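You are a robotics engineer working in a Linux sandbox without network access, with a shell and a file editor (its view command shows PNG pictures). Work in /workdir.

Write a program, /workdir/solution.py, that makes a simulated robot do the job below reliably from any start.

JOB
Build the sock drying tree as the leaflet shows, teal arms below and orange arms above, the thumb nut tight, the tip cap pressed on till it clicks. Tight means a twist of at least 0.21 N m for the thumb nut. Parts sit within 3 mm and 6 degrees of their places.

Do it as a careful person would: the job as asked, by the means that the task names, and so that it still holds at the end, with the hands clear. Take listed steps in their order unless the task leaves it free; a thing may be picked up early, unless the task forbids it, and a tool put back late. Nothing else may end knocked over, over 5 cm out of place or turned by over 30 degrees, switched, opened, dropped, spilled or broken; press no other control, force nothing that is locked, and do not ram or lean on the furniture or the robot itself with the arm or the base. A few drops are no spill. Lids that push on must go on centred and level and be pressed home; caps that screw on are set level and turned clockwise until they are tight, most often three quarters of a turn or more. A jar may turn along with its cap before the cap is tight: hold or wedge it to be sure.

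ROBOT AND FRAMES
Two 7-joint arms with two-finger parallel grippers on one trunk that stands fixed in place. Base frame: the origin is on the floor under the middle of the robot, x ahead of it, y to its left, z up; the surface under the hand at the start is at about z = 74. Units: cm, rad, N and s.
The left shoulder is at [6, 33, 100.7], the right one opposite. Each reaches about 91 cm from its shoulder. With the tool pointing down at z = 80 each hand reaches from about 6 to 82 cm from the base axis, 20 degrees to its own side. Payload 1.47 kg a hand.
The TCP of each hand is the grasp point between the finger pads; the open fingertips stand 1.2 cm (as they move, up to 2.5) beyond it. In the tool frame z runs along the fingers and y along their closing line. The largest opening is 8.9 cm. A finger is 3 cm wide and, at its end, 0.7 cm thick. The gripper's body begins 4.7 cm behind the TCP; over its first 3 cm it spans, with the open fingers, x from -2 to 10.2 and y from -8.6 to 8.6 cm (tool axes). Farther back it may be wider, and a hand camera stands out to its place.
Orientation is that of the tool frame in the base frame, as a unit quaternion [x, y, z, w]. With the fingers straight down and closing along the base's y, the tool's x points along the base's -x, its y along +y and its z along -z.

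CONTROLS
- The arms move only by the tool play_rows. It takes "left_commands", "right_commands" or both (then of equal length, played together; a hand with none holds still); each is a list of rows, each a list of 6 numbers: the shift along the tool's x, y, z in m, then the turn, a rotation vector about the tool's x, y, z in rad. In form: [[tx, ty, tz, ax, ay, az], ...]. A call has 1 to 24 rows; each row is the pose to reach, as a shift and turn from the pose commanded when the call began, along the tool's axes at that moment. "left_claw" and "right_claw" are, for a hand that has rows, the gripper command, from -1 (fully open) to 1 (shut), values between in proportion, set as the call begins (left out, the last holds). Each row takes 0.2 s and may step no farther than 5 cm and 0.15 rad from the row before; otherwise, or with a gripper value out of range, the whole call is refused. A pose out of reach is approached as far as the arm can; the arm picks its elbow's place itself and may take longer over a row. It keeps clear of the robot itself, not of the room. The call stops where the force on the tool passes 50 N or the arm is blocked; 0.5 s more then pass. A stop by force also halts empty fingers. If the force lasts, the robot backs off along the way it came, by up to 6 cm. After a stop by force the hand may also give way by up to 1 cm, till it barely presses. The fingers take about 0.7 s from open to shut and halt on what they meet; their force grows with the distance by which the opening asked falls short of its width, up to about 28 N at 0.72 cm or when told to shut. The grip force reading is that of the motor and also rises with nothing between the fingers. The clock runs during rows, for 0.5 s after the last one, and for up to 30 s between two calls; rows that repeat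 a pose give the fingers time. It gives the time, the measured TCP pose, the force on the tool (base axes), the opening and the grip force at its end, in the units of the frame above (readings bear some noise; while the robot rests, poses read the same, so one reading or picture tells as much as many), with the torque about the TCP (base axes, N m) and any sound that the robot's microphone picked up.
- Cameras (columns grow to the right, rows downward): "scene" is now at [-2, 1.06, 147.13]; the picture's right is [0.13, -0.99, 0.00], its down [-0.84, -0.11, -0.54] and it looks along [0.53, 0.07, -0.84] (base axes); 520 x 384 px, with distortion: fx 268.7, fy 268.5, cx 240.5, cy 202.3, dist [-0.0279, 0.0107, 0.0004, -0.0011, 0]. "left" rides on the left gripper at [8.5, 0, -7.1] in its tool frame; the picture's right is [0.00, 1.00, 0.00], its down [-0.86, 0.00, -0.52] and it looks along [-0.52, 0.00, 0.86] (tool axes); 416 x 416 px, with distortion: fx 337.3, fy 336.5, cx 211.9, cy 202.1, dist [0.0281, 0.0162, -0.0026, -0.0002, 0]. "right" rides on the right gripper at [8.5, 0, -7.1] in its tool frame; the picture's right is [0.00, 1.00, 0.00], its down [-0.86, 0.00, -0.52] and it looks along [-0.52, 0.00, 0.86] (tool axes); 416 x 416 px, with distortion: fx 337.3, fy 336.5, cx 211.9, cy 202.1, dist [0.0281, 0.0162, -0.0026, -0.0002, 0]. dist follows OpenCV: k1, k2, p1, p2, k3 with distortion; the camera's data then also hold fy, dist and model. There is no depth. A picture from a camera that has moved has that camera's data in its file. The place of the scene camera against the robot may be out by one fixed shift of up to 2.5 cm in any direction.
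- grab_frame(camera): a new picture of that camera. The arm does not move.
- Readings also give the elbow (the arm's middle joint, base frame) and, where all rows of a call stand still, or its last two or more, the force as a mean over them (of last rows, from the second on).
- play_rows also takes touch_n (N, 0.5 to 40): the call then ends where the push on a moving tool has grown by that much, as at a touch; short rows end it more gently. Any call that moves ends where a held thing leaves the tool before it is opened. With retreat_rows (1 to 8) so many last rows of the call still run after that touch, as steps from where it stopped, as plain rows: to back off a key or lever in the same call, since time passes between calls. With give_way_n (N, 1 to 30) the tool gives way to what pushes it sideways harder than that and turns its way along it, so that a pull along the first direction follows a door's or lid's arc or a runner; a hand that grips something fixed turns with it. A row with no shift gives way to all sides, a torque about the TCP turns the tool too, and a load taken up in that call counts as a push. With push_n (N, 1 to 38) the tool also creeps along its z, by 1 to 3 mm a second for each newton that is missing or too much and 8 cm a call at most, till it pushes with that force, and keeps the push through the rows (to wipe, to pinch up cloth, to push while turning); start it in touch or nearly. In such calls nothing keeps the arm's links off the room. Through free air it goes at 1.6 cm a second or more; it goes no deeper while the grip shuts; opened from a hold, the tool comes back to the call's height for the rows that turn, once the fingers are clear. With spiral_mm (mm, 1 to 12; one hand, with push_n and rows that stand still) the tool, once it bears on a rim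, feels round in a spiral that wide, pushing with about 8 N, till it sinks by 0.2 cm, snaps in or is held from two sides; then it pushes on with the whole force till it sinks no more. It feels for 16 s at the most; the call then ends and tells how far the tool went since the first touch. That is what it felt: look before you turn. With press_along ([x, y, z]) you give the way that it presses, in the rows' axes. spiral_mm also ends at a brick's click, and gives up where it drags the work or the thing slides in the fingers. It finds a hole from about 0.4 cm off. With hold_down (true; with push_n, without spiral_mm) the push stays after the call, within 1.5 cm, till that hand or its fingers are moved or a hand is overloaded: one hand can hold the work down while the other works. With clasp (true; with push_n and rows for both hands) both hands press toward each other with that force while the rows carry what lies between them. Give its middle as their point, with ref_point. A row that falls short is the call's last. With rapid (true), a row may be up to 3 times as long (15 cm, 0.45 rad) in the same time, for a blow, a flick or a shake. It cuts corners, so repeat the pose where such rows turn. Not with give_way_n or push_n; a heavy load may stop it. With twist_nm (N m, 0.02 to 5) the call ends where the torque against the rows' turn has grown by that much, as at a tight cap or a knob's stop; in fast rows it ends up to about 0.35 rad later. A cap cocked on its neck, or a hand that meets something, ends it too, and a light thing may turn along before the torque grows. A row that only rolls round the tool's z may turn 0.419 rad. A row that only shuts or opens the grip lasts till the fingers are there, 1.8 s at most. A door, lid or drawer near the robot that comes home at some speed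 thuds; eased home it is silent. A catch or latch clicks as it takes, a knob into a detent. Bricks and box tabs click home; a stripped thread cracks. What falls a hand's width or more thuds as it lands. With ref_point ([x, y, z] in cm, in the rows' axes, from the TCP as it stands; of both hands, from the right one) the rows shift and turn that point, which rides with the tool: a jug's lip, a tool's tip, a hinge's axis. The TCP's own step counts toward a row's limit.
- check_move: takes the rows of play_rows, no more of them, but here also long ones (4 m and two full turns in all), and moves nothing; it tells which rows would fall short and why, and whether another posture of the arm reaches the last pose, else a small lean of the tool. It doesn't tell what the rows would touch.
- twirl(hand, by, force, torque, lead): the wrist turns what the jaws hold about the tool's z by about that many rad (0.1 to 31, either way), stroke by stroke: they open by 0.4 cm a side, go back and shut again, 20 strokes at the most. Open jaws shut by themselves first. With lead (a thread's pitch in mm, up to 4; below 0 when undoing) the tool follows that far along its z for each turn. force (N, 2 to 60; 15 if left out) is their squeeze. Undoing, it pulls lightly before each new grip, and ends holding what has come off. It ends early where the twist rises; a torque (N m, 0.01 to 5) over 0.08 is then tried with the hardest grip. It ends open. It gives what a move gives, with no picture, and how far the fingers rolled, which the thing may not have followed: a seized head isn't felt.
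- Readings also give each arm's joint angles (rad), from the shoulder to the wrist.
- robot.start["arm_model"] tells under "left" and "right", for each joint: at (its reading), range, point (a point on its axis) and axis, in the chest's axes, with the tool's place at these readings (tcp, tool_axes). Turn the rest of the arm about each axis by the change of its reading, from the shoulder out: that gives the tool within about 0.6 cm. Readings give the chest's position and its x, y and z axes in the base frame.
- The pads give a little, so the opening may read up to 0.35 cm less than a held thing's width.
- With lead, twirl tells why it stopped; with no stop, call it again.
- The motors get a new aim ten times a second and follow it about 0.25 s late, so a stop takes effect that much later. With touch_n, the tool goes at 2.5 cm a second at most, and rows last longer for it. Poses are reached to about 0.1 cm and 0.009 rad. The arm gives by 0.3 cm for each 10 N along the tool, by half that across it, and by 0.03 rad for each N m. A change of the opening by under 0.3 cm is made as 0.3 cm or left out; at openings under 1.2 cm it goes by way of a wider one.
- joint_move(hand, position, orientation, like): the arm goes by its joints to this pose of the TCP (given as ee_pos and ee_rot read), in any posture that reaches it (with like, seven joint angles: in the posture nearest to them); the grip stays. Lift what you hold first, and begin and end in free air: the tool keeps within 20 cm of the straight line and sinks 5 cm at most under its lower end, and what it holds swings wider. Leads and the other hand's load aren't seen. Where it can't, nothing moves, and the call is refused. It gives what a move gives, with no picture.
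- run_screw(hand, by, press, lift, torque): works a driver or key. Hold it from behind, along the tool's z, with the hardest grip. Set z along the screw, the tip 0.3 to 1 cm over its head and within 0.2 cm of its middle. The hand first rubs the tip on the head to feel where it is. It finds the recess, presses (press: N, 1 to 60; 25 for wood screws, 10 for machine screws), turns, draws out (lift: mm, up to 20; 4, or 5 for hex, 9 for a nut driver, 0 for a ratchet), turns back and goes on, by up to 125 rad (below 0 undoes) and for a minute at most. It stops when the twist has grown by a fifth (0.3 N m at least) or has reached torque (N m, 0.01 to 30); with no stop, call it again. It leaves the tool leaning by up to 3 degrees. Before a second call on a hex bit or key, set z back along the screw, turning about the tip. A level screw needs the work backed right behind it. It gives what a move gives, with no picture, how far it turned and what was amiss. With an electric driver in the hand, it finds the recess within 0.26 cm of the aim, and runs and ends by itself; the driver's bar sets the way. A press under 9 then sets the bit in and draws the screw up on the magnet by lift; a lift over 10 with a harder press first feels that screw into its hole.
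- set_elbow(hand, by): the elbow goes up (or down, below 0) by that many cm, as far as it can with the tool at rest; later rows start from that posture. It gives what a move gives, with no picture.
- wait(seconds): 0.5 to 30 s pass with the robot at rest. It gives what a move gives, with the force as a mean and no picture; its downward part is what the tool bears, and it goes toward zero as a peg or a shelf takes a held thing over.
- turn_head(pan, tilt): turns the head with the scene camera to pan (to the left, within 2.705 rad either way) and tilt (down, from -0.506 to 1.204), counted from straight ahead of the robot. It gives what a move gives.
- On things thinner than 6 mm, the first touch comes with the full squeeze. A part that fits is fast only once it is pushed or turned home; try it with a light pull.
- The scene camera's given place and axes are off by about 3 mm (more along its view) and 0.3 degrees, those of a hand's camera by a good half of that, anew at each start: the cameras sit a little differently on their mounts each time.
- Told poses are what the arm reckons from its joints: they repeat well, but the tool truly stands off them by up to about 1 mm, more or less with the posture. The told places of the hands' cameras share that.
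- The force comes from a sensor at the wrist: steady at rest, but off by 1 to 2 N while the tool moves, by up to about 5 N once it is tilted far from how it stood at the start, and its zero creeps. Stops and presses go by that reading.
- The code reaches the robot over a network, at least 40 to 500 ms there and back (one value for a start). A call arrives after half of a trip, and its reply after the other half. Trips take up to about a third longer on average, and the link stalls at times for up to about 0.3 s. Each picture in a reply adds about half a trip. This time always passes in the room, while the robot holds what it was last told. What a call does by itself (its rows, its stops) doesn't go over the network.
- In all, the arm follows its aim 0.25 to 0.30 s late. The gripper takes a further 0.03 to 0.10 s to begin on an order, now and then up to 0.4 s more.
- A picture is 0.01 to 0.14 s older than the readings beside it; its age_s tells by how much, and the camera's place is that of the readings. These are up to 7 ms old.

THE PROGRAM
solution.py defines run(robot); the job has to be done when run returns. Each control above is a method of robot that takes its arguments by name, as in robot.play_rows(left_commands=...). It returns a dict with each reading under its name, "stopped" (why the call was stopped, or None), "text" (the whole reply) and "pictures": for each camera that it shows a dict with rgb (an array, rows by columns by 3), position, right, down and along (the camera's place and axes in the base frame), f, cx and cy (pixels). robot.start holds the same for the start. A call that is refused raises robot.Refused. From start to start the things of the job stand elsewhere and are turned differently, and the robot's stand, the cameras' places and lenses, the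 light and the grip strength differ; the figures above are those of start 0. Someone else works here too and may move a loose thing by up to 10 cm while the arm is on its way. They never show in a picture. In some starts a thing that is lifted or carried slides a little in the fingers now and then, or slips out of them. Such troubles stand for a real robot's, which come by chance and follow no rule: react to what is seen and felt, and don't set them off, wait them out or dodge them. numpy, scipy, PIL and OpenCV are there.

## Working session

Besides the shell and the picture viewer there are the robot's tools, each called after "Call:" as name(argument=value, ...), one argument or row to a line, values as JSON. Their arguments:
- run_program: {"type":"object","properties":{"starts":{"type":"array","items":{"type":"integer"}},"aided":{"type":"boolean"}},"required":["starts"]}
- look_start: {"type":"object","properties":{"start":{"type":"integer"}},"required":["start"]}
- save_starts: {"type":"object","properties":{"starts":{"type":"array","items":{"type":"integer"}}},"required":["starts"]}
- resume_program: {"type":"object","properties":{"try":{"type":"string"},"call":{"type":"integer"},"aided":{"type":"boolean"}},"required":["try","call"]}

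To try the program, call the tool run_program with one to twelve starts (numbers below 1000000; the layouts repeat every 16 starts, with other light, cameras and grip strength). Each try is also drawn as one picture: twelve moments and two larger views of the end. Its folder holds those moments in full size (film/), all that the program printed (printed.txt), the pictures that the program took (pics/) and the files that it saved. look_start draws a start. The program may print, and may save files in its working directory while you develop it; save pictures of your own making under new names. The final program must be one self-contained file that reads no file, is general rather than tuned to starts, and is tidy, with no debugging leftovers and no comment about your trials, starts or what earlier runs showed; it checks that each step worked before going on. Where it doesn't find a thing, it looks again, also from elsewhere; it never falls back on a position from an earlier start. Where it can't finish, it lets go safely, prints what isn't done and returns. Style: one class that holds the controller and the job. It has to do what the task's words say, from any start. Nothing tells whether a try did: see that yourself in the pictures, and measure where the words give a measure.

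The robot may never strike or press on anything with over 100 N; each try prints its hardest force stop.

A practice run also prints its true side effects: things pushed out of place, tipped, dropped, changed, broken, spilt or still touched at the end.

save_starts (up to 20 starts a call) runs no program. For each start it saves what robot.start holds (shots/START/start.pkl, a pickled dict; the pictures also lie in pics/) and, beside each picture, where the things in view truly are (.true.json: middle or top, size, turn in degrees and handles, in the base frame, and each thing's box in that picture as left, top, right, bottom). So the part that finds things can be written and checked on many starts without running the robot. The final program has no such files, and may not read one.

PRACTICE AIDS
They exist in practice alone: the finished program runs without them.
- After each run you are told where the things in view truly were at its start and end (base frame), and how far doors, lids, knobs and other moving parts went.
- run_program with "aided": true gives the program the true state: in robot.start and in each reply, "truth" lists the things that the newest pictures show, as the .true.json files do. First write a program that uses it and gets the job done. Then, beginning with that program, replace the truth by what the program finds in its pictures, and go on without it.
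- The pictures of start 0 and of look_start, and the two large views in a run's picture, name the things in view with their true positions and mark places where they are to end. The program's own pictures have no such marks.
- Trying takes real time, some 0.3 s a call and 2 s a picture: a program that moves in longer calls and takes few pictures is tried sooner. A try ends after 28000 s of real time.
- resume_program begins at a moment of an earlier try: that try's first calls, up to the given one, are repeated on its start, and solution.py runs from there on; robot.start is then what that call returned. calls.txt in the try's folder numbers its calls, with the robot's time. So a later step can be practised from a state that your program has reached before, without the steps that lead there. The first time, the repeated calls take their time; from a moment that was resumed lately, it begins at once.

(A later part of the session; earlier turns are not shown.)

```bash
cd /workdir && cat src/b_vision.py
```

```text
# ------------------------------------------------------------------ vision

def make_view(picture):
    axes = np.array([picture[key] for key in ("right", "down", "along")], float).T
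    told = pose(picture["position"], Rotation.from_matrix(axes).as_matrix())
    return Record(told=told, frame=told, focus=np.array([picture["f"], picture.get("fy", picture["f"])]),
                  centre=np.array([picture["cx"], picture["cy"]]), bend=np.array(picture.get("dist", np.zeros(5)), float),
                  image=cv2.GaussianBlur(np.asarray(picture["rgb"], np.float32), (0, 0), 0.6), fingers=[], load=[], hand=None)


def project(view, points):
    q = apply(inverse(view.frame), points)
    depth = np.maximum(q[..., 2], 0.5)
    x, y = q[..., 0] / depth, q[..., 1] / depth
    k1, k2, p1, p2, k3 = view.bend
    r2 = np.minimum(x * x + y * y, 2.0)
    gain = 1 + r2 * (k1 + r2 * (k2 + r2 * k3))
    bent = [x * gain + 2 * p1 * x * y + p2 * (r2 + 2 * x * x), y * gain + 2 * p2 * x * y + p1 * (r2 + 2 * y * y)]
    return np.stack(bent, -1) * view.focus + view.centre


def sight_lines(view, pixels):
    matrix = np.array([[view.focus[0], 0, view.centre[0]], [0, view.focus[1], view.centre[1]], [0, 0, 1]])
    flat = cv2.undistortPoints(np.asarray(pixels, float).reshape(-1, 1, 2), matrix, view.bend)[:, 0]
    return unit(np.hstack([flat, np.ones((len(flat), 1))]) @ view.frame[:3, :3].T)


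def on_level(view, pixels, z):
    """The points at height z that the pixels show."""
    lines, eye = sight_lines(view, pixels), view.frame[:3, 3]
    return eye + lines * (z - eye[2]) / np.minimum(lines[:, 2:], -1e-3)


def inside(view, pixels, border=0):
    return ((pixels > border) & (pixels < np.array(view.image.shape[1::-1]) - 1 - border)).all(-1)


def sample(image, pixels):
    pixels = pixels.astype(np.float32)
    return cv2.remap(image, pixels[..., 0], pixels[..., 1], cv2.INTER_CUBIC, borderMode=cv2.BORDER_REPLICATE)


def contour(shape, eye):
    """The shape's edges and limbs that the eye sees: points, tangents, outward normals, and which are outline."""
    p, tangent, a, b, bevel = np.split(shape.edges, [3, 6, 9, 12], axis=1)
    sight = unit(eye - p)
    facing_a, facing_b = (a * sight).sum(1), (b * sight).sum(1)
    outline = facing_a * facing_b < 0
    normal = unit(np.cross(tangent, sight))
    normal *= np.where((normal * np.where(outline[:, None], a + b, b)).sum(1) < 0, -1, 1)[:, None]
    p = p + bevel * np.where(outline[:, None], normal, unit(a + b))
    keep = outline | ((facing_a > 0.1) & (facing_b > 0.1) & (bevel[:, 0] == 0))
    keep &= np.abs((tangent * sight).sum(1)) < 0.93
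    keep[keep] = ~hidden((p + 0.06 * unit(a + b))[keep], eye, shape.solids)
    pieces = [[column[keep] for column in (p, tangent, normal, outline)]]
    r, z, nr, nz = shape.profile.T
    cosine = (r * nr + (z - eye[2]) * nz) / (nr * max(math.hypot(eye[0], eye[1]), 1e-6))
    ok = np.abs(cosine) < 1
    for sign in (-1, 1):
        angle = math.atan2(eye[1], eye[0]) + sign * np.arccos(cosine[ok])
        out = np.stack([np.cos(angle), np.sin(angle), 0 * angle], 1)
        q, m = out * r[ok, None] + Z * z[ok, None], out * nr[ok, None] + Z * nz[ok, None]
        pieces.append([q, unit(np.cross(m, eye - q)), m, np.ones(len(q), bool)])
    return [np.concatenate(column) for column in zip(*pieces)]


def expected_edges(view, shape, t, screens):
    """Where the picture should show the edges of the shape at pose t."""
    eye = view.frame[:3, 3]
    p, tangent, out, outline = contour(shape, apply(inverse(t), eye))
    pixels = project(view, apply(t, p))
    along = unit(project(view, apply(t, p + 0.01 * tangent)) - pixels)
    normal = along[:, ::-1] * [1, -1]
    normal *= np.sign(((project(view, apply(t, p + 0.01 * out)) - pixels) * normal).sum(1))[:, None]
    ok = inside(view, pixels, 4)
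    ok[ok] = ~hidden(apply(t, p[ok]), eye, [*view.fingers, *view.load, *screens])
    return Record(points=p[ok], pixels=pixels[ok], along=along[ok], normal=normal[ok], outline=outline[ok])


def find_edges(view, shape, t, reach, screens):
    """Adds to the expected edges how far off, in pixels, the picture's edges lie, and how clear they are."""
    e = expected_edges(view, shape, t, screens)
    e.offset = e.weight = np.zeros(0)
    if len(e.points):
        s = np.arange(-reach - 1, reach + 1.1, 0.5)
        line = e.pixels[:, None] + s[None, :, None] * e.normal[:, None]
        profile = sum(sample(view.image, line + k * e.along[:, None]) for k in (-1, 0, 1)) / 3
        slope = np.linalg.norm(profile[:, 2:] - profile[:, :-2], axis=2)
        peaks = (slope[:, 1:-1] >= slope[:, 2:]) & (slope[:, 1:-1] > slope[:, :-2])
        score = peaks * slope[:, 1:-1] * np.exp(-(s[2:-2] / reach) ** 2)
        k, rows = score.argmax(1) + 1, np.arange(len(score))
        before, top, after = slope[rows, k - 1], slope[rows, k], slope[rows, k + 1]
        e.weight = np.clip((top - 2) / 8, 0, 1) * (score.max(1) > 0)
        e.offset = np.where(e.weight > 0, s[k + 1] + 0.25 * (before - after) / np.minimum(before - 2 * top + after, -1e-9), 0)
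    return e


def fit(views, shape, guess, spread, reaches=(6, 4, 3, 2, 1.5), screens=(), mount_spread=(1e-6, 1e-6), about=None):
    """Fits the shape's edges to the views.

    spread tells how far the guess may be off (cm, degrees), along and about its own axes or those of the pose about.
    mount_spread tells the same of the views' camera on its mount, which is then fitted too.
    """
    spread = np.concatenate([spread[:3], np.radians(spread[3:]), [mount_spread[0]] * 3, [math.radians(mount_spread[1])] * 3,
                             [0.025] * 3 * len(views)])
    about = guess if about is None else about
    x, frames, local = np.zeros(len(spread)), [v.frame for v in views], np.linalg.solve(about, guess)
    for reach in reaches:
        axes = about @ step_pose(x[:6])
        t = axes @ local
        rows, found = [], []
        for k, (view, frame) in enumerate(zip(views, frames)):
            shift = slice(12 + 3 * k, 15 + 3 * k)
            view.frame = pose(x[shift]) @ frame @ step_pose(x[6:12])
            e = find_edges(view, shape, t, reach, screens)
            world = apply(t, e.points)
            slope = np.stack([((project(view, world + 0.01 * axis) - e.pixels) * e.normal).sum(1) / 0.01 for axis in (X, Y, Z)], 1)
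            own, seen = slope @ axes[:3, :3], slope @ view.frame[:3, :3]
            row = np.zeros((len(world), len(x)))
            row[:, :12] = np.hstack([own, np.cross(apply(local, e.points), own), -seen,
                                     -np.cross(apply(inverse(view.frame), world), seen)])
            row[:, shift] = -slope
            e.tolerance = np.maximum(0.7, 0.03 * view.focus[0] / np.linalg.norm(world - view.frame[:3, 3], axis=1))
            rows.append(row)
            found.append(e)
            view.frame = frame
        jacobian = np.vstack(rows)
        offset, weight, tolerance = (np.concatenate([getattr(e, key) for e in found]) for key in ("offset", "weight", "tolerance"))
        change = np.zeros(len(x))
        for scale in (reach / 1.5, reach / 3, reach / 5, reach / 5):
            trust = weight / (1 + ((offset - jacobian @ change) / scale) ** 2) / max(0.6, reach / 3) ** 2
            normal = jacobian.T @ (jacobian * trust[:, None]) + np.diag(spread ** -2)
            change = np.linalg.solve(normal, jacobian.T @ (trust * offset) - x / spread ** 2)
        x += change
    agree = (weight > 0.15) & (np.abs(offset - jacobian @ change) < tolerance)
    return Record(pose=about @ step_pose(x[:6]) @ local, mount=step_pose(x[6:12]), count=len(agree),
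                  match=agree.sum() / max(len(agree), 1), error=np.sqrt(np.diag(np.linalg.inv(normal))[:6]))


def best_fit(views, shape, guesses, spread, screens=(), about=None):
    """The best of the fits that start from the few most promising guesses."""
    def promise(t):
        edges = [find_edges(view, shape, t, 5, screens) for view in views]
        return sum((e.weight / (1 + (e.offset / 2.5) ** 2)).sum() for e in edges) / (10 + sum(len(e.weight) for e in edges))

    starts = [guesses[0], *sorted(guesses[1:], key=promise)[-4:]]
    results = [fit(views, shape, t, spread, (8, 6, 4, 3, 2, 1.5), screens, about=about) for t in starts]
    return max(results, key=lambda result: result.match + 0.04 * (result is results[0]))


def find_foot(view):
    """The rough place of the foot, a grey disc on the wooden board, or None."""
    xs, ys = np.arange(15, 80, 0.5), np.arange(-45, 45, 0.5)
    grid = np.stack([*np.meshgrid(xs, ys, indexing="ij"), np.full((len(xs), len(ys)), BOARD_TOP + 1.5)], -1)
    pixels = project(view, grid)
    colour = np.log(sample(view.image, pixels).clip(0) + 5)
    warmth = (colour[..., 0] - colour[..., 2]) * inside(view, pixels)
    radius = np.hypot(*np.mgrid[-13:13.1:0.5, -13:13.1:0.5])
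    disc, around = radius < 8, (radius > 9) & (radius < 12.5)
    score = cv2.filter2D(warmth, -1, around / around.sum() - disc / disc.sum(), borderType=cv2.BORDER_REPLICATE)
    best = np.unravel_index(score.argmax(), score.shape)
    return np.array([*grid[best][:2], BOARD_TOP]) if score[best] > 0.25 else None


# Each tint is a stretch in the plane of log(red / green) and log(blue / green).
TINTS = {"teal": ((-1.4, 0.0), (-0.36, 0.03)), "table": ((-0.33, -0.14), (-0.2, -0.2)), "neutral": ((-0.05, 0.08), (0.05, -0.07)),
         "wood": ((0.05, -0.3), (0.34, -0.5)), "orange": ((0.52, -0.5), (0.7, -1.2)), "yellow": ((0.18, -0.8), (0.27, -1.4))}
CUBE = np.array(list(itertools.product((-1, 1), repeat=3)))
CAN = np.array([[math.cos(a), math.sin(a), z] for a in np.arange(20) * math.pi / 10 for z in (-1, 1)])


def sort_colours(view, white):
    """Gives the view a mask for each colour."""
    colour = np.log((cv2.GaussianBlur(view.image, (0, 0), 0.6) + 1) / (white + 1)).astype(np.float32)
    tint, light = colour[..., [0, 2]] - colour[..., 1:2], colour.mean(-1)
    distances = []
    for a, b in np.array(list(TINTS.values()), np.float32):
        along = (((tint - a) @ (b - a)) / ((b - a) @ (b - a))).clip(0, 1)
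        distances.append(((tint - a - along[..., None] * (b - a)) ** 2).sum(-1))
    nearest = np.argmin(distances, 0)
    view.masks = {name: nearest == k for k, name in enumerate(TINTS)}
    red, blue, glare = tint[..., 0], tint[..., 1], light > -0.6
    view.masks["orange"] |= glare & (red > 0.22) & (red + blue > 0.11)
    view.masks["teal"] |= glare & (red < -0.17) & (blue > 0.2 * red)
    neutral = view.masks["neutral"]
    view.masks.update(white=neutral & (light > -1.1), grey=neutral & (light > -1.5), black=neutral & (light < -0.55))


def silhouette(view, solids, grow=0.0):
    mask = np.zeros(view.image.shape[:2], np.uint8)
    for s in solids:
        pixels = project(view, apply(s.frame, (CAN if s.round else CUBE) * (s.half + grow)))
        cv2.fillConvexPoly(mask, cv2.convexHull(np.round(pixels * 8).astype(np.int32)), 1, shift=3)
    return mask > 0


def evidence(view, colour, screens):
    """An image that is 1 where the colour shows, -1 where another does, and 0 where known things stand."""
    return np.where(view.masks[colour], 1, -1).astype(np.int8) * ~silhouette(view, [*view.fingers, *view.load, *screens], 0.15)


def votes(views, images, points):
    """The sum of the evidence for each point, and the number of views that see it."""
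    total, count = np.zeros((2, *points.shape[:-1]), np.float32)
    for view, image in zip(views, images):
        pixels = project(view, points)
        ok = inside(view, pixels)
        column, row = np.round(pixels[ok]).astype(int).T
        total[ok] += image[row, column]
        count[ok] += image[row, column] != 0
    return total, count


def coverage(views, images, shape, t):
    """How much of the shape's outline is filled with its colour, how much is seen (cm2), and how much colour lies around."""
    filled = seen = spilt = around = 1e-6
    for view, image in zip(views, images):
        area = (np.linalg.norm(t[:3, 3] - view.frame[:3, 3]) / view.focus[0]) ** 2
        solids = placed(shape.solids, t)
        body, whole = silhouette(view, solids[:2], -0.06), silhouette(view, solids, 0.15)
        rim, clips = image[silhouette(view, solids[:2], 0.6) & ~whole], image[whole & ~body]
        filled += area * ((image[body] > 0).sum() + 0.25 * (clips > 0).sum())
        seen += area * ((image[body] != 0).sum() + 0.1 * (clips != 0).sum())
        spilt, around = spilt + area * (rim > 0).sum(), around + area * (rim != 0).sum()
    return filled / seen, seen, spilt / around


def floor_plan(views, images, low, high, floor):
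    """Seen from above between two corners: the places, and how surely the colour stands on the floor at each."""
    xs, ys, zs = np.arange(low[0], high[0], 0.4), np.arange(low[1], high[1], 0.4), floor + np.arange(0.5, 5.6, 0.6)
    grid = np.stack(np.meshgrid(xs, ys, zs, indexing="ij"), -1).astype(np.float32)
    total, count = votes(views, images, grid)
    return grid[:, :, 0, :2], (total / (count + 0.6)).max(2).clip(0)


def footprints(places, plan, length, width, count):
    """The likeliest middles and headings of a bar in the plan, or of a disc if it has no length."""
    reach = round((max(length, width) / 2 + 1.2) / 0.4)
    u, v = np.mgrid[-reach:reach + 1, -reach:reach + 1] * 0.4
    headings, scores = np.arange(0, 180, 5 if length else 180), []
    for a in np.radians(headings):
        along, across = np.abs(u * math.cos(a) + v * math.sin(a)), np.abs(v * math.cos(a) - u * math.sin(a))
        outside = np.maximum(along - length / 2, across - width / 2) if length else np.hypot(u, v) - width / 2
        body, rim = (0.5 - outside / 0.4).clip(0, 1), (outside > 0.4) & (outside < 1.2)
        scores.append(cv2.filter2D(plan, -1, body / body.sum() - 0.8 * rim / rim.sum(), borderType=cv2.BORDER_CONSTANT))
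    best, heading, found = np.max(scores, 0), headings[np.argmax(scores, 0)], []
    while len(found) < count and best.max() > 0.15:
        cell = np.unravel_index(best.argmax(), best.shape)
        found.append((places[cell], heading[cell]))
        best[np.linalg.norm(places - places[cell], axis=2) < 2.0] = 0
    return found


def look_alikes(shape):
    """Turns of the shape that leave its outline much the same."""
    if shape.kind == "arm":
        middle = pose([shape.length / 2 - 0.38, 0, 0.4])
        return [middle @ spin(Z, a) @ spin(X, b) @ inverse(middle) for a in (0, 180) for b in (0, 90, 180, 270)]
    if shape.kind == "hub":
        return [spin(Z, a) for a in range(0, 90, 15)]
    if shape.kind == "cap":
        return [np.eye(4), spin(X, 180)] + [spin(Z, a) @ spin(X, 90) for a in range(0, 360, 45)]
    return [np.eye(4)]


def resting_poses(shape, floor, places, plan):
    """For each likely place in the plan, the poses in which the shape may rest there."""
    if shape.kind == "arm":
        ways = [pose([0.38 - shape.length / 2, 0, -0.4]) @ change for change in look_alikes(shape)]
        for place, heading in footprints(places, plan, shape.length, 1.1, 3):
            yield [pose([*place, z], turn(Z, heading) @ turn(Y, pitch)) @ way
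                   for z in floor + np.arange(0.5, 5.6, 0.4) for pitch in range(-21, 22, 7) for way in ways]
        return
    leans = [np.eye(3)] + [turn(turn(Z, a) @ X, lean) for lean in (14, 25, 37) for a in range(0, 360, 45)]
    for place, _ in footprints(places, plan, 0, shape.width, 3):
        yield [pose([*place, floor + z + shape.height / 2], lean) for z in (0, 0.7, 1.2, 2.0, 2.8)
               for lean in (leans if shape.height < 2 else leans[:1])]
    if shape.height > 1:
        for place, heading in footprints(places, plan, shape.height, shape.width, 2):
            yield [pose([*place, floor + z + shape.width / 2], turn(Z, heading) @ turn(Y, 90)) for z in (0, 1.2, 2.4)]


def likelihood(views, images, shape, t, ground):
    """Near 1 if the shape at pose t matches its colour in the views and rests on the ground."""
    filled, seen, spilt = coverage(views, images, shape, t)
    gap = clearance(moved(shape.balls, t), ground)
    sunk, afloat, overturned = np.clip(-gap - 0.3, 0, 0.8), np.clip(gap - 0.3, 0, 0.5), t[2, 2] < -0.7
    return (filled - spilt) * min(1, seen / 2) - 0.5 * sunk - 0.3 * afloat - 0.08 * overturned


def best_views(views, images, points, count=5):
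    """The few views that show the points best, from different sides."""
    total = [votes([view], [image], points)[1].mean() for view, image in zip(views, images)]
    lines = np.array([view.frame[:3, 3] - points.mean(0) for view in views])
    worth, chosen = np.array(total) / np.linalg.norm(lines, axis=1), []
    while len(chosen) < count and worth.max() > 0:
        chosen.append(worth.argmax())
        worth = worth * np.linalg.norm(unit(lines) - unit(lines[chosen[-1]]), axis=1).clip(0, 0.6)
    return [views[k] for k in chosen], [images[k] for k in chosen]


def search(views, shape, low, high, floor, screens, ground):
    """The best fit of the shape between two corners and just over the floor's height, or None if nothing looks like it."""
    all_images = [evidence(view, shape.colour, screens) for view in views]
    core, found = shape.balls[shape.balls[:, 3] > 0.8 * shape.balls[:, 3].max(), :3], []

    def judge(guess, spread, reaches):
        result = fit(near, shape, guess, spread, reaches, screens)
        result.score = likelihood(near, images, shape, result.pose, ground) + 0.5 * result.match
        return result

    for guesses in resting_poses(shape, floor, *floor_plan(views, all_images, low, high, floor)):
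        total, count = votes(views, all_images, np.array([apply(t, core) for t in guesses]))
        guesses = [guesses[k] for k in np.argsort(-total.sum(1) / (count.sum(1) + len(core)))[:50]]
        near, images = best_views(views, all_images, apply(guesses[0], core))
        if not near:
            continue
        guesses.sort(key=lambda t: -likelihood(near, images, shape, t, ground))
        starts = guesses[:2] + [t for t in guesses[2:] if t[2, 2] > 0.999][:1]
        rough = max((judge(t, [0.5, 0.5, 0.5, 6, 6, 6], (7, 5, 3, 2)) for t in starts), key=lambda r: r.score)
        if rough.score > 0.4:
            found += [judge(rough.pose @ change, [0.3, 0.3, 0.3, 6, 6, 10], (4, 3, 2, 1.5)) for change in look_alikes(shape)]
        if any(result.score > 1.2 for result in found):
            break
    return max((result for result in found if result.score > 0.8), key=lambda r: r.score, default=None)


def settled(shape, t):
    """The pose, made level if it is that of an arm on its side whose clips seem to hover: their height is hard to see."""
    if shape.kind != "arm" or not -0.26 < t[2, 2] < 0:
        return t
    bar = shape.solids[0].frame
    return t @ bar @ spin(X, math.degrees(math.atan(t[2, 2] / t[2, 1]))) @ inverse(bar)


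def find_leaflet(views, foot, screens):
    """The leaflet's pose, found by where it covers the table behind the board."""
    images = [evidence(view, "table", screens) for view in views]
    heights, widths = np.arange(2, 16, 2), np.linspace(-20, 20, 15)
    within, without = ([[0, y, -rim] for y in widths] + [[0, side * (21 + rim), z] for side in (1, -1) for z in heights] for rim in (-1, 1))
    points = apply(LEAFLET.lean, within + without)
    guesses = [pose([foot[0] + x, foot[1] + y, TABLE_TOP + 0.48], turn(Z, a))
               for x in range(17, 29) for y in range(-18, 19) for a in range(-12, 13, 3)]
    total = votes(views, images, np.array([apply(t, points) for t in guesses]))[0]
    guess = guesses[(total[:, len(within):].sum(1) - total[:, :len(within)].sum(1)).argmax()]
    return fit(views, LEAFLET, guess, [1, 1, 0.05, 0.05, 0.05, 2], (10, 6, 4, 2), screens).pose


def tray_white(views, stand):
    """The colour in which these views show the foot's grey tray."""
    points = apply(stand, [turn(Z, a) @ [5, 0, 1] for a in range(0, 360, 10)])
    colours = [sample(view.image, pixels[None])[0][inside(view, pixels)] for view in views for pixels in [project(view, points)]]
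    return np.median(np.vstack(colours), 0)
```

```bash
cd /workdir && cat src/c_motion.py src/d_setup.py
```

```text
class SockTree:
    """The controller of both arms and the job that they do."""

    def __init__(self, robot):
        self.robot = robot
        self.reply = robot.start
        self.model = robot.start["arm_model"]
        self.chest = pose(robot.start["chest position"], np.array(robot.start["chest axes"]).T)
        self.aim = {hand: self.tool(hand) for hand in SIDE}
        self.mount = {hand: inverse(self.tool(hand)) @ make_view(robot.start["pictures"][hand]).told for hand in SIDE}
        self.mount_error = {hand: np.eye(4) for hand in SIDE}
        self.held = {hand: None for hand in SIDE}
        self.white = {}
        self.ground = [block([-80, -120, 60], [150, 120, BOARD_TOP + POLE_TOP + 0.5])]
        self.room = [s for hand in SIDE for s in placed([drum(9, -40, 11)], self.chest @ pose(self.model[hand]["point"][0]))]
        self.room += placed([drum(8, -40, 55)], self.chest @ pose(-X * 5))
        self.leaflet = []
        self.board = self.stand = None
        self.parts = [Record(name=name, shape=SHAPES[name], pose=None, seen=False, fitted=False, misses=[]) for name in STEPS]
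        self.clicks, self.twist_borne = 0, 0.0
        self.random = np.random.default_rng(0)

    # ---------------------------------------------------------------- readings

    def tool(self, hand):
        return pose(self.reply[hand + "_ee_pos"], Rotation.from_quat(self.reply[hand + "_ee_rot"]).as_matrix())

    def joints(self, hand):
        return np.array(self.reply[hand + "_joint angles"])

    def gap(self, hand):
        return self.reply[hand + "_finger_gap"]

    def force(self, hand):
        return np.array(self.reply[hand + "_contact_force"])

    # -------------------------------------------------------------- kinematics

    def forward(self, hand, joints):
        """The tool's pose at these joint angles, and a point and the axis of each joint."""
        model, t, points, axes = self.model[hand], self.chest, [], []
        for point, axis, change in zip(np.array(model["point"]), np.array(model["axis"]), joints - model["at"]):
            points.append(apply(t, point))
            axes.append(t[:3, :3] @ axis)
            rotation = cv2.Rodrigues(axis * change)[0]
            t = t @ pose(point - rotation @ point, rotation)
        return t @ pose(model["tcp"], np.array(model["tool_axes"]).T), np.array(points), np.array(axes)

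    def solve(self, hand, goal, joints):
        """The joint angles for the goal that are come to from these, or None if it is out of reach."""
        ends = np.array(self.model[hand]["range"]).T
        low, high = ends + [[0.12], [-0.12]]
        low[3], high[3] = 0.55, 2.7
        low, high, joints = np.where(joints < low, ends[0] - 0.02, low), np.where(joints > high, ends[1] + 0.02, high), joints.copy()
        for _ in range(40):
            t, points, axes = self.forward(hand, joints)
            error = (step_between(t, goal).reshape(2, 3) @ t[:3, :3].T).ravel() / [30, 30, 30, 1, 1, 1]
            if np.linalg.norm(error) < 0.003:
                joints[6] = (joints[6] + math.pi) % (2 * math.pi) - math.pi
                return joints if low[6] < joints[6] < high[6] else None
            jacobian = np.vstack([np.cross(axes, t[:3, 3] - points).T / 30, axes.T])
            roll = error[3:] @ axes[6]
            if abs(roll) > 0.5:
                joints[6] += roll
                continue
            change = jacobian.T @ np.linalg.solve(jacobian @ jacobian.T + 0.002 * np.eye(6), error)
            joints += change / max(1, np.abs(change).max() / 0.25)
            joints[:6] = joints[:6].clip(low[:6], high[:6])
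        return None

    def easy_posture(self, hand, goal):
        """The joint angles for the goal with the elbow up."""
        model = self.model[hand]
        x, y, _ = apply(inverse(self.chest) @ goal, [0, 0, -24.7]) - model["point"][0]
        return self.solve(hand, goal, np.array([math.atan2(y, max(x, 10)) * model["axis"][0][2], -0.2, 0, 2.0, 0, 1.35, -2.5]))

    def arm_balls(self, hand, joints):
        tool, points, _ = self.forward(hand, joints)
        chain = [points[3], points[5], apply(tool, [0, 0, -24.7]), apply(tool, [0, 0, -17])]
        links = [[*(a + (b - a) * f), 5.0] for a, b in zip(chain, chain[1:]) for f in np.linspace(0, 1, 7)]
        return np.array([[*points[3], 11.0], *links])

    # ---------------------------------------------------------------- planning

    def things(self, *without):
        """The solids of the stand, the leaflet and the parts, wherever they are."""
        solids = ([] if self.stand is None else placed(STAND.solids, self.stand)) + self.leaflet
        for part in self.parts:
            if part.pose is not None and not any(part is other for other in without):
                solids += placed(part.shape.solids, part.pose)
        return solids

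    def screens(self, part):
        """All that may hide the part in a picture or be taken for it. The tray's floor is taken only for grey and white."""
        return self.things(part)[0 if part.shape.colour in ("grey", "white") else 1:]

    def world(self, hand, *without):
        """All that this hand must keep clear of."""
        other, part = OTHER[hand], self.held[OTHER[hand]]
        load = [] if part is None or part.pose is not None else placed(part.shape.solids, part.grip)
        points = self.forward(other, self.joints(other))[1]
        links = [rod(points[1] - Z * 27, points[1], 10), rod(points[1], points[3], 10), rod(points[3], points[5], 8)]
        return stack(self.ground + self.room + self.things(*without) + links + placed(hand_solids(self.gap(other)) + load, self.aim[other]))

    def load_balls(self, hand):
        """The hand and what it holds, in the tool frame."""
        balls, part = hand_balls(self.gap(hand)), self.held[hand]
        return balls if part is None else np.vstack([balls, moved(part.shape.balls, part.grip)])

    def sweep(self, hand, start, end):
        """The tool's poses on the way between two postures, close enough for one row each."""
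        count = 1
        while True:
            poses = [self.forward(hand, q)[0] for q in np.linspace(start, end, count + 1)]
            worst = max(max(distance / 3.5, angle / 7.2) for distance, angle in map(apart, poses, poses[1:]))
            if worst <= 1:
                return poses[1:]
            count = math.ceil(count * worst)

    def detours(self, hand, start, goal):
        """Lists of poses to go by, the simplest first."""
        shoulder = self.forward(hand, self.joints(hand))[1][0]

        def over(t, z, inward):
            position = t[:3, 3] + unit((shoulder - t[:3, 3]) * [1, 1, 0]) * inward
            return pose([*position[:2], max(z, position[2])], t[:3, :3])

        yield []
        for z, inward in itertools.product((92, 100, 106, 112), (0, 8)):
            yield from ([over(start, z, inward)], [over(goal, z, inward)], [over(start, z, inward), over(goal, z, inward)])
        for back in (6, 12):
            near = [t @ pose(-Z * back) for t in (start, goal)]
            yield [near[0], *(over(t, 108, 0) for t in near), near[1]]
        for distance, heading in itertools.product((4, 9, 14), range(0, 360, 30)):
            near = pose(turn(Z, heading) @ X * distance) @ start
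            yield [near, over(near, 108, 0), over(goal, 108, 0)]
        for _ in range(60):
            near = [pose(self.random.uniform([-8, -8, 0], [8, 8, 8])) @ t @ pose(-Z * self.random.uniform(0, 8)) for t in (start, goal)]
            high = [over(t, self.random.uniform(100, 116), self.random.uniform(0, 15)) for t in near]
            yield [near[0], *high, near[1]]

    def routes(self, hand, start, posture, goal):
        """Lists of poses that lead the hand and its load through free air from the start, with the arm in this posture, to the goal."""
        world, load = self.world(hand), self.load_balls(hand)
        ends = [(t[:3, 3], clearance(moved(load, t), world)) for t in (start, goal)]
        if ends[1][1] < 0.2 or self.solve(hand, goal, posture) is None and self.easy_posture(hand, goal) is None:
            return

        def free(t, spare):
            margin = min(spare, *(gap - 0.3 + 0.15 * np.linalg.norm(t[:3, 3] - end) for end, gap in ends))
            return clearance(moved(load, t), world) > margin

        for spare, stops in itertools.product((1.5, 0.6), self.detours(hand, start, goal)):
            joints, path = posture, []
            for stop in [*stops, goal]:
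                target = self.solve(hand, stop, joints)
                if target is None:
                    break
                poses = self.sweep(hand, joints, target)
                if not all(free(t, spare) for t in poses):
                    break
                joints, path = target, path + poses + [stop]
            else:
                if self.arm_follows(hand, posture, path, world):
                    yield path

    def route(self, hand, goal):
        """The simplest route on which the robot itself finds that the arm gets through, or None."""
        for path in itertools.islice(self.routes(hand, self.aim[hand], self.joints(hand), goal), 6):
            steps = [step_between(self.aim[hand], t) for t in path[::-math.ceil(len(path) / 24)][::-1]]
            try:
                verdict = self.robot.check_move(**{hand + "_commands": as_rows(steps)})["text"]
            except self.robot.Refused:
                self.note("check refused", at=goal[:3, 3])
                continue
            if "short" not in verdict:
                return path
            self.note("out of reach", at=goal[:3, 3], rows=len(steps), text=verdict)
        return None

    def arm_follows(self, hand, joints, path, world):
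        """Tells whether the arm stays clear in the postures that it drifts to when it follows the path pose by pose."""
        least = min(0, clearance(self.arm_balls(hand, joints), world) - 0.3)
        for t in path:
            joints = self.solve(hand, t, joints)
            if joints is None or clearance(self.arm_balls(hand, joints), world) < least:
                return False
        return True

    # ------------------------------------------------------------------ motion

    def send(self, hand, steps, gap=None, **options):
        """Plays steps from the hand's aim as one call; tells whether the tool got to the last one."""
        call = {hand + "_commands": as_rows(steps), **options}
        if gap is not None:
            call[hand + "_claw"] = float(np.clip(1 - 2 * gap / WIDEST, -1, 1))
        self.reply = self.robot.play_rows(**call)
        self.clicks += sum(line.startswith("heard") and ("snap" in line or "click" in line) for line in self.reply["text"].splitlines())
        goal = self.aim[hand] @ step_pose(steps[-1])
        distance, angle = apart(self.tool(hand), goal)
        in_step = not self.reply["stopped"] and "push_n" not in options and distance < 0.17 and angle < 1
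        self.aim[hand] = goal if in_step else self.tool(hand)
        return not self.reply["stopped"] and distance < 0.4 and angle < 2

    def play(self, hand, poses, gap=None, **options):
        """Moves the tool through the poses; tells whether it got to the last one."""
        return all(self.send(hand, [step_between(self.aim[hand], t) for t in poses[first:first + 22]], gap, **options)
                   for first in range(0, len(poses), 22))

    def roll(self, hand, angle, pitch=0.0, **options):
        """Turns the tool about its own axis, along a thread of this pitch."""
        count = max(1, math.ceil(abs(angle) / 0.4))
        return self.send(hand, [[0, 0, pitch * a / (2 * math.pi), 0, 0, a] for a in np.linspace(0, angle, count + 1)[1:]], **options)

    def trim(self, hand, goal):
        """Goes to the goal, and makes up for what the readings say is missing."""
        if not self.line(hand, goal):
            return False
        error = goal[:3, 3] - self.tool(hand)[:3, 3]
        return np.abs(error[:2]).max() < 0.055 or self.shift(hand, error)

    def line(self, hand, goal, pace=3.0, **options):
        return self.play(hand, straight(self.aim[hand], goal, pace), **options)

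    def shift(self, hand, offset, pace=3.0, **options):
        return self.line(hand, pose(offset) @ self.aim[hand], pace, **options)

    def set_gap(self, hand, gap):
        if abs(self.gap(hand) - gap) > 0.3 or gap == 0:
            self.play(hand, [self.aim[hand]] * 3, gap)

    def travel(self, hand, goal):
        """Takes the hand to the goal on a checked path; tells whether it got there."""
        for _ in range(3):
            path = self.route(hand, goal)
            if path is None and self.relax(hand):
                path = self.route(hand, goal)
            if path is None and self.come_near(hand, goal):
                path = self.route(hand, goal)
            if path is None:
                return False
            if self.play(hand, path):
                return True
            if self.reply["stopped"]:
                return False
        return False

    def come_near(self, hand, goal):
        """Goes to a place high over the goal from which the arm in its easy posture gets there; tells whether it did."""
        for roll in (50, -50):
            stage = pose(Z * max(0, 112 - goal[2, 3])) @ goal @ spin(Z, roll)
            posture = self.easy_posture(hand, stage)
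            if posture is not None and any(self.routes(hand, stage, posture, goal)) and (path := self.route(hand, stage)):
                self.note("come near", at=goal[:3, 3])
                if not self.play(hand, path):
                    return False
                self.relax(hand)
                return True
        return False

    def relax(self, hand):
        """Brings the elbow back to its easy place if there is room for it; tells whether it did."""
        t = self.aim[hand]
        posture = self.easy_posture(hand, t)
        if posture is None or not 0.2 < np.abs(posture - self.joints(hand)).max() < 3:
            return False
        world, load = self.world(hand), self.load_balls(hand)
        least = min(2, clearance(self.arm_balls(hand, self.joints(hand)), world) - 0.3)
        for q in np.linspace(self.joints(hand), posture, 12):
            if clearance(moved(load, self.forward(hand, q)[0]), world) < 2 or clearance(self.arm_balls(hand, q), world) < least:
                return False
        try:
            self.reply = self.robot.joint_move(hand=hand, position=t[:3, 3].tolist(), like=posture.tolist(),
                                               orientation=Rotation.from_matrix(t[:3, :3]).as_quat().tolist())
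        except self.robot.Refused:
            return False
        return True

    def park(self, hand):
        home = pose([40, SIDE[hand] * 42, 112], turn(Z, SIDE[hand] * 60) @ DOWN)
        if apart(self.aim[hand], home)[0] > 1 and self.travel(hand, home):
            self.relax(hand)

    # ----------------------------------------------------------------- looking

    def look(self, camera):
        """A picture, which knows where the fingers and what they hold are in the way."""
        view = make_view(self.robot.grab_frame(camera=camera)["pictures"][camera])
        if camera in SIDE:
            view.hand, view.tool = camera, view.told @ inverse(self.mount[camera])
            view.frame = view.told @ self.mount_error[camera]
            view.fingers = placed([block(np.subtract(low, 0.08), np.add(high, 0.08)) for low, high in finger_boxes(self.gap(camera))], view.tool)
            if self.held[camera] is not None:
                view.load = placed(self.held[camera].shape.solids, view.tool @ self.held[camera].grip)
            if camera in self.white:
                sort_colours(view, self.white[camera])
        return view

    def viewpoint(self, hand, target, distance, heading, slant, aside=8.0):
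        """The tool pose at which the camera sees the target from this heading, slanting from straight down."""
        sight = turn(Z, heading) @ turn(Y, -slant)
        camera = pose(target + sight @ Z * distance, sight @ turn(Y, -aside) @ np.array([Y, X, -Z]).T)
        return camera @ inverse(self.mount[hand])

    def view_of(self, hand, target, distance, heading, slant, strict=False):
        """A picture of the target from about this heading or its opposite or, unless strict, from any other; or None."""
        swings = [0, 25, -25, 180, 155, -155, 50, -50, 130, -130] + ([] if strict else [90, -90])
        for swing, nearer in itertools.product(swings, (1, 0.85, 1.25)):
            if self.travel(hand, self.viewpoint(hand, target, distance * nearer, heading + swing, slant)):
                return self.look(hand)
        return None

    def find_stand(self):
        """Clears the view and finds the foot with the scene camera."""
        for hand in SIDE:
            self.shift(hand, Z * max(1, 110 - self.aim[hand][2, 3]))
        for hand in SIDE:
            self.park(hand)
        for pan, tilt in ((0, 1.0), (0.3, 0.9), (-0.3, 0.9)):
            self.reply = self.robot.turn_head(pan=pan, tilt=tilt)
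            foot = find_foot(self.look("scene"))
            if foot is not None:
                return pose(foot)
        raise RuntimeError("the foot of the tree was not found")

    def calibrate(self, hand):
        """Looks at the stand from all round, and so measures both it and the camera's place on the hand."""
        views, top = [], self.stand[:3, 3] + Z * (POLE_TOP - 1.5)
        for heading, slant, distance in ((0, 20, 24), (40, 45, 22), (90, 20, 17), (130, 5, 20), (180, 12, 17), (270, 20, 17)):
            if self.travel(hand, self.viewpoint(hand, top, distance, SIDE[hand] * heading, slant, 0)):
                views.append(self.look(hand))
        if len(views) < 3:
            raise RuntimeError(f"the {hand} hand could not look at the stand")
        foot = find_foot(views[0])
        guess = fit(views, STAND, self.stand if foot is None else pose(foot), [1, 1, 0.1, 0.1, 0.1, 0.1], (24, 16, 10, 6)).pose
        result = fit(views, STAND, guess, [0.3, 0.3, 0.05, 0.1, 0.1, 0.1], (8, 6, 4, 3, 2, 1.5, 1.5), mount_spread=(0.2, 0.23))
        if result.match < 0.6:
            raise RuntimeError("the stand does not look as it should")
        self.mount_error[hand], self.stand = result.mount, pose(result.pose[:3, 3])
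        for view in views:
            view.frame = view.told @ result.mount
        self.white[hand] = tray_white(views, self.stand)
        for view in views:
            sort_colours(view, self.white[hand])
        return views

    def scan(self, hand, spots):
        """Pictures from well above of these spots on the hand's side of the board."""
        self.park(OTHER[hand])
        self.set_gap(hand, WIDEST)
        views = [self.view_of(hand, apply(self.board, [x, y * SIDE[hand], 0]), 37, heading * SIDE[hand], slant)
                 for x, y, heading, slant in spots]
        return [view for view in views if view is not None]

    def survey(self):
        """Finds the stand, the leaflet and all parts."""
        self.stand = self.find_stand()
        self.ground = placed(board_solids(), self.stand)
        self.room += placed(WALLS, self.stand)
        self.leaflet = placed([block([0, -40, 0], [10, 40, 32])], self.stand @ pose([17, 0, -1.2], turn(Y, 30)))
        views = []
        for hand in SIDE:
            self.park(OTHER[hand])
            views += self.calibrate(hand)
            self.board = self.stand
            self.ground = placed(board_solids(), self.board)
            views += self.scan(hand, OUTER_SPOTS)
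        self.leaflet = placed(LEAFLET.solids, find_leaflet(views, self.board[:3, 3], placed(STAND.solids, self.stand)))
        self.locate_lost(views)

    def look_again(self):
        """Looks over the whole table, each time from other places, for the parts that are lost."""
        views = []
        for hand in SIDE:
            views += self.scan(hand, np.array(INNER_SPOTS + OUTER_SPOTS) + self.random.uniform(-1, 1, 4) * [2, 2, 20, 6])
        self.review(views)
        self.locate_lost(views)

    def loose(self):
        return [part for part in self.parts if not part.fitted and not any(part is other for other in self.held.values())]

    def review(self, views):
        """Gives up the place of each loose part that the views should show there but don't."""
        for part in self.loose():
            if part.pose is not None:
                images = [evidence(view, part.shape.colour, self.screens(part) + self.ground[2:]) for view in views]
                filled, seen, _ = coverage(views, images, part.shape, part.pose)
                if seen > 2 and filled < 0.4:
                    self.note("review", name=part.name, filled=filled, seen=seen)
                    part.pose = None

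    def locate_lost(self, views):
        order = ["hub", "arm", "disc", "cap", "nut", "spacer"]
        hubs = [part.pose[2, 3] + 0.8 for part in self.fitted() if part.shape.kind == "hub"]
        for part in sorted(self.loose(), key=lambda part: order.index(part.shape.kind)):
            if part.pose is None:
                self.locate(part, views, self.board[:2, 3], (26, 55))
            for level in hubs:
                if part.pose is None:
                    self.locate(part, views, self.stand[:2, 3], 16, level)
            part.seen = part.pose is not None

    def locate(self, part, views, middle, reach, floor=TABLE_TOP):
        """Searches the views for the part, around a place on the table; tells whether it is there."""
        low, high = np.subtract(middle, reach), np.add(middle, reach)
        found = search(views, part.shape, low, high, floor, self.screens(part), stack(self.ground + self.things(part)))
        part.pose = None if found is None else settled(part.shape, found.pose)
        return found is not None

    def fit_stand(self, views, guess, spread, reaches=(6, 4, 3, 2, 1.5)):
        screens = [solid for part in self.fitted() for solid in placed(part.shape.solids, guess @ inverse(self.stand) @ part.pose)]
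        return fit(views, STAND, guess, spread, reaches, screens)

    def move_stand(self, t):
        """Takes the stand, with all that is on it, to be at this place and heading on the board."""
        t = pose([*t[:2, 3], self.stand[2, 3]], turn(Z, heading_of(t)))
        for part in self.fitted():
            part.pose = t @ inverse(self.stand) @ part.pose
        self.stand = t

    def track_stand(self, views):
        """Follows a slight shift of the foot; tells whether the views agree with its place."""
        result = self.fit_stand(views, self.stand, [0.15, 0.15, 0.03, 0.01, 0.01, 0.01], (9, 6, 4, 3, 2, 1.5))
        self.note("stand", match=result.match, count=result.count, shift=result.pose[:3, 3] - self.stand[:3, 3])
        if result.count > 40 and result.match > 0.6:
            self.move_stand(result.pose)
        return result.count <= 40 or result.match > 0.6

    def follow_stand(self, hand):
        """Measures the stand anew after it has been moved. The views are aimed beside it, past what the hand may hold."""
        headings = SIDE[hand] * np.array([20, 120])
        views = [self.view_of(hand, self.stand[:3, 3] + turn(Z, a) @ [0, 6, 14], 34, a, 30) for a in headings]
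        views = [view for view in views if view is not None]
        places = [self.stand[:3, 3], *(foot for foot in map(find_foot, views) if foot is not None)]
        rough = [self.fit_stand(views, pose(place, self.stand[:3, :3]), [1, 1, 0.05, 0.05, 0.05, 0.1], (24, 16, 10, 6, 3)) for place in places if views]
        results = [self.fit_stand(views, start.pose @ spin(Z, a), [0.2, 0.2, 0.03, 0.02, 0.02, 3]) for start in rough for a in range(-36, 37, 12)]
        best = max(results, key=lambda result: result.match - 0.003 * apart(result.pose, self.stand)[1], default=None)
        self.note("follow", match=best and best.match, step=step_between(self.stand, best.pose if best else self.stand))
        if best is not None and best.match > 0.55:
            turned = apart(best.pose, self.stand)[1] > 6
            self.move_stand(best.pose if turned else pose(best.pose[:3, 3], self.stand[:3, :3]))
```

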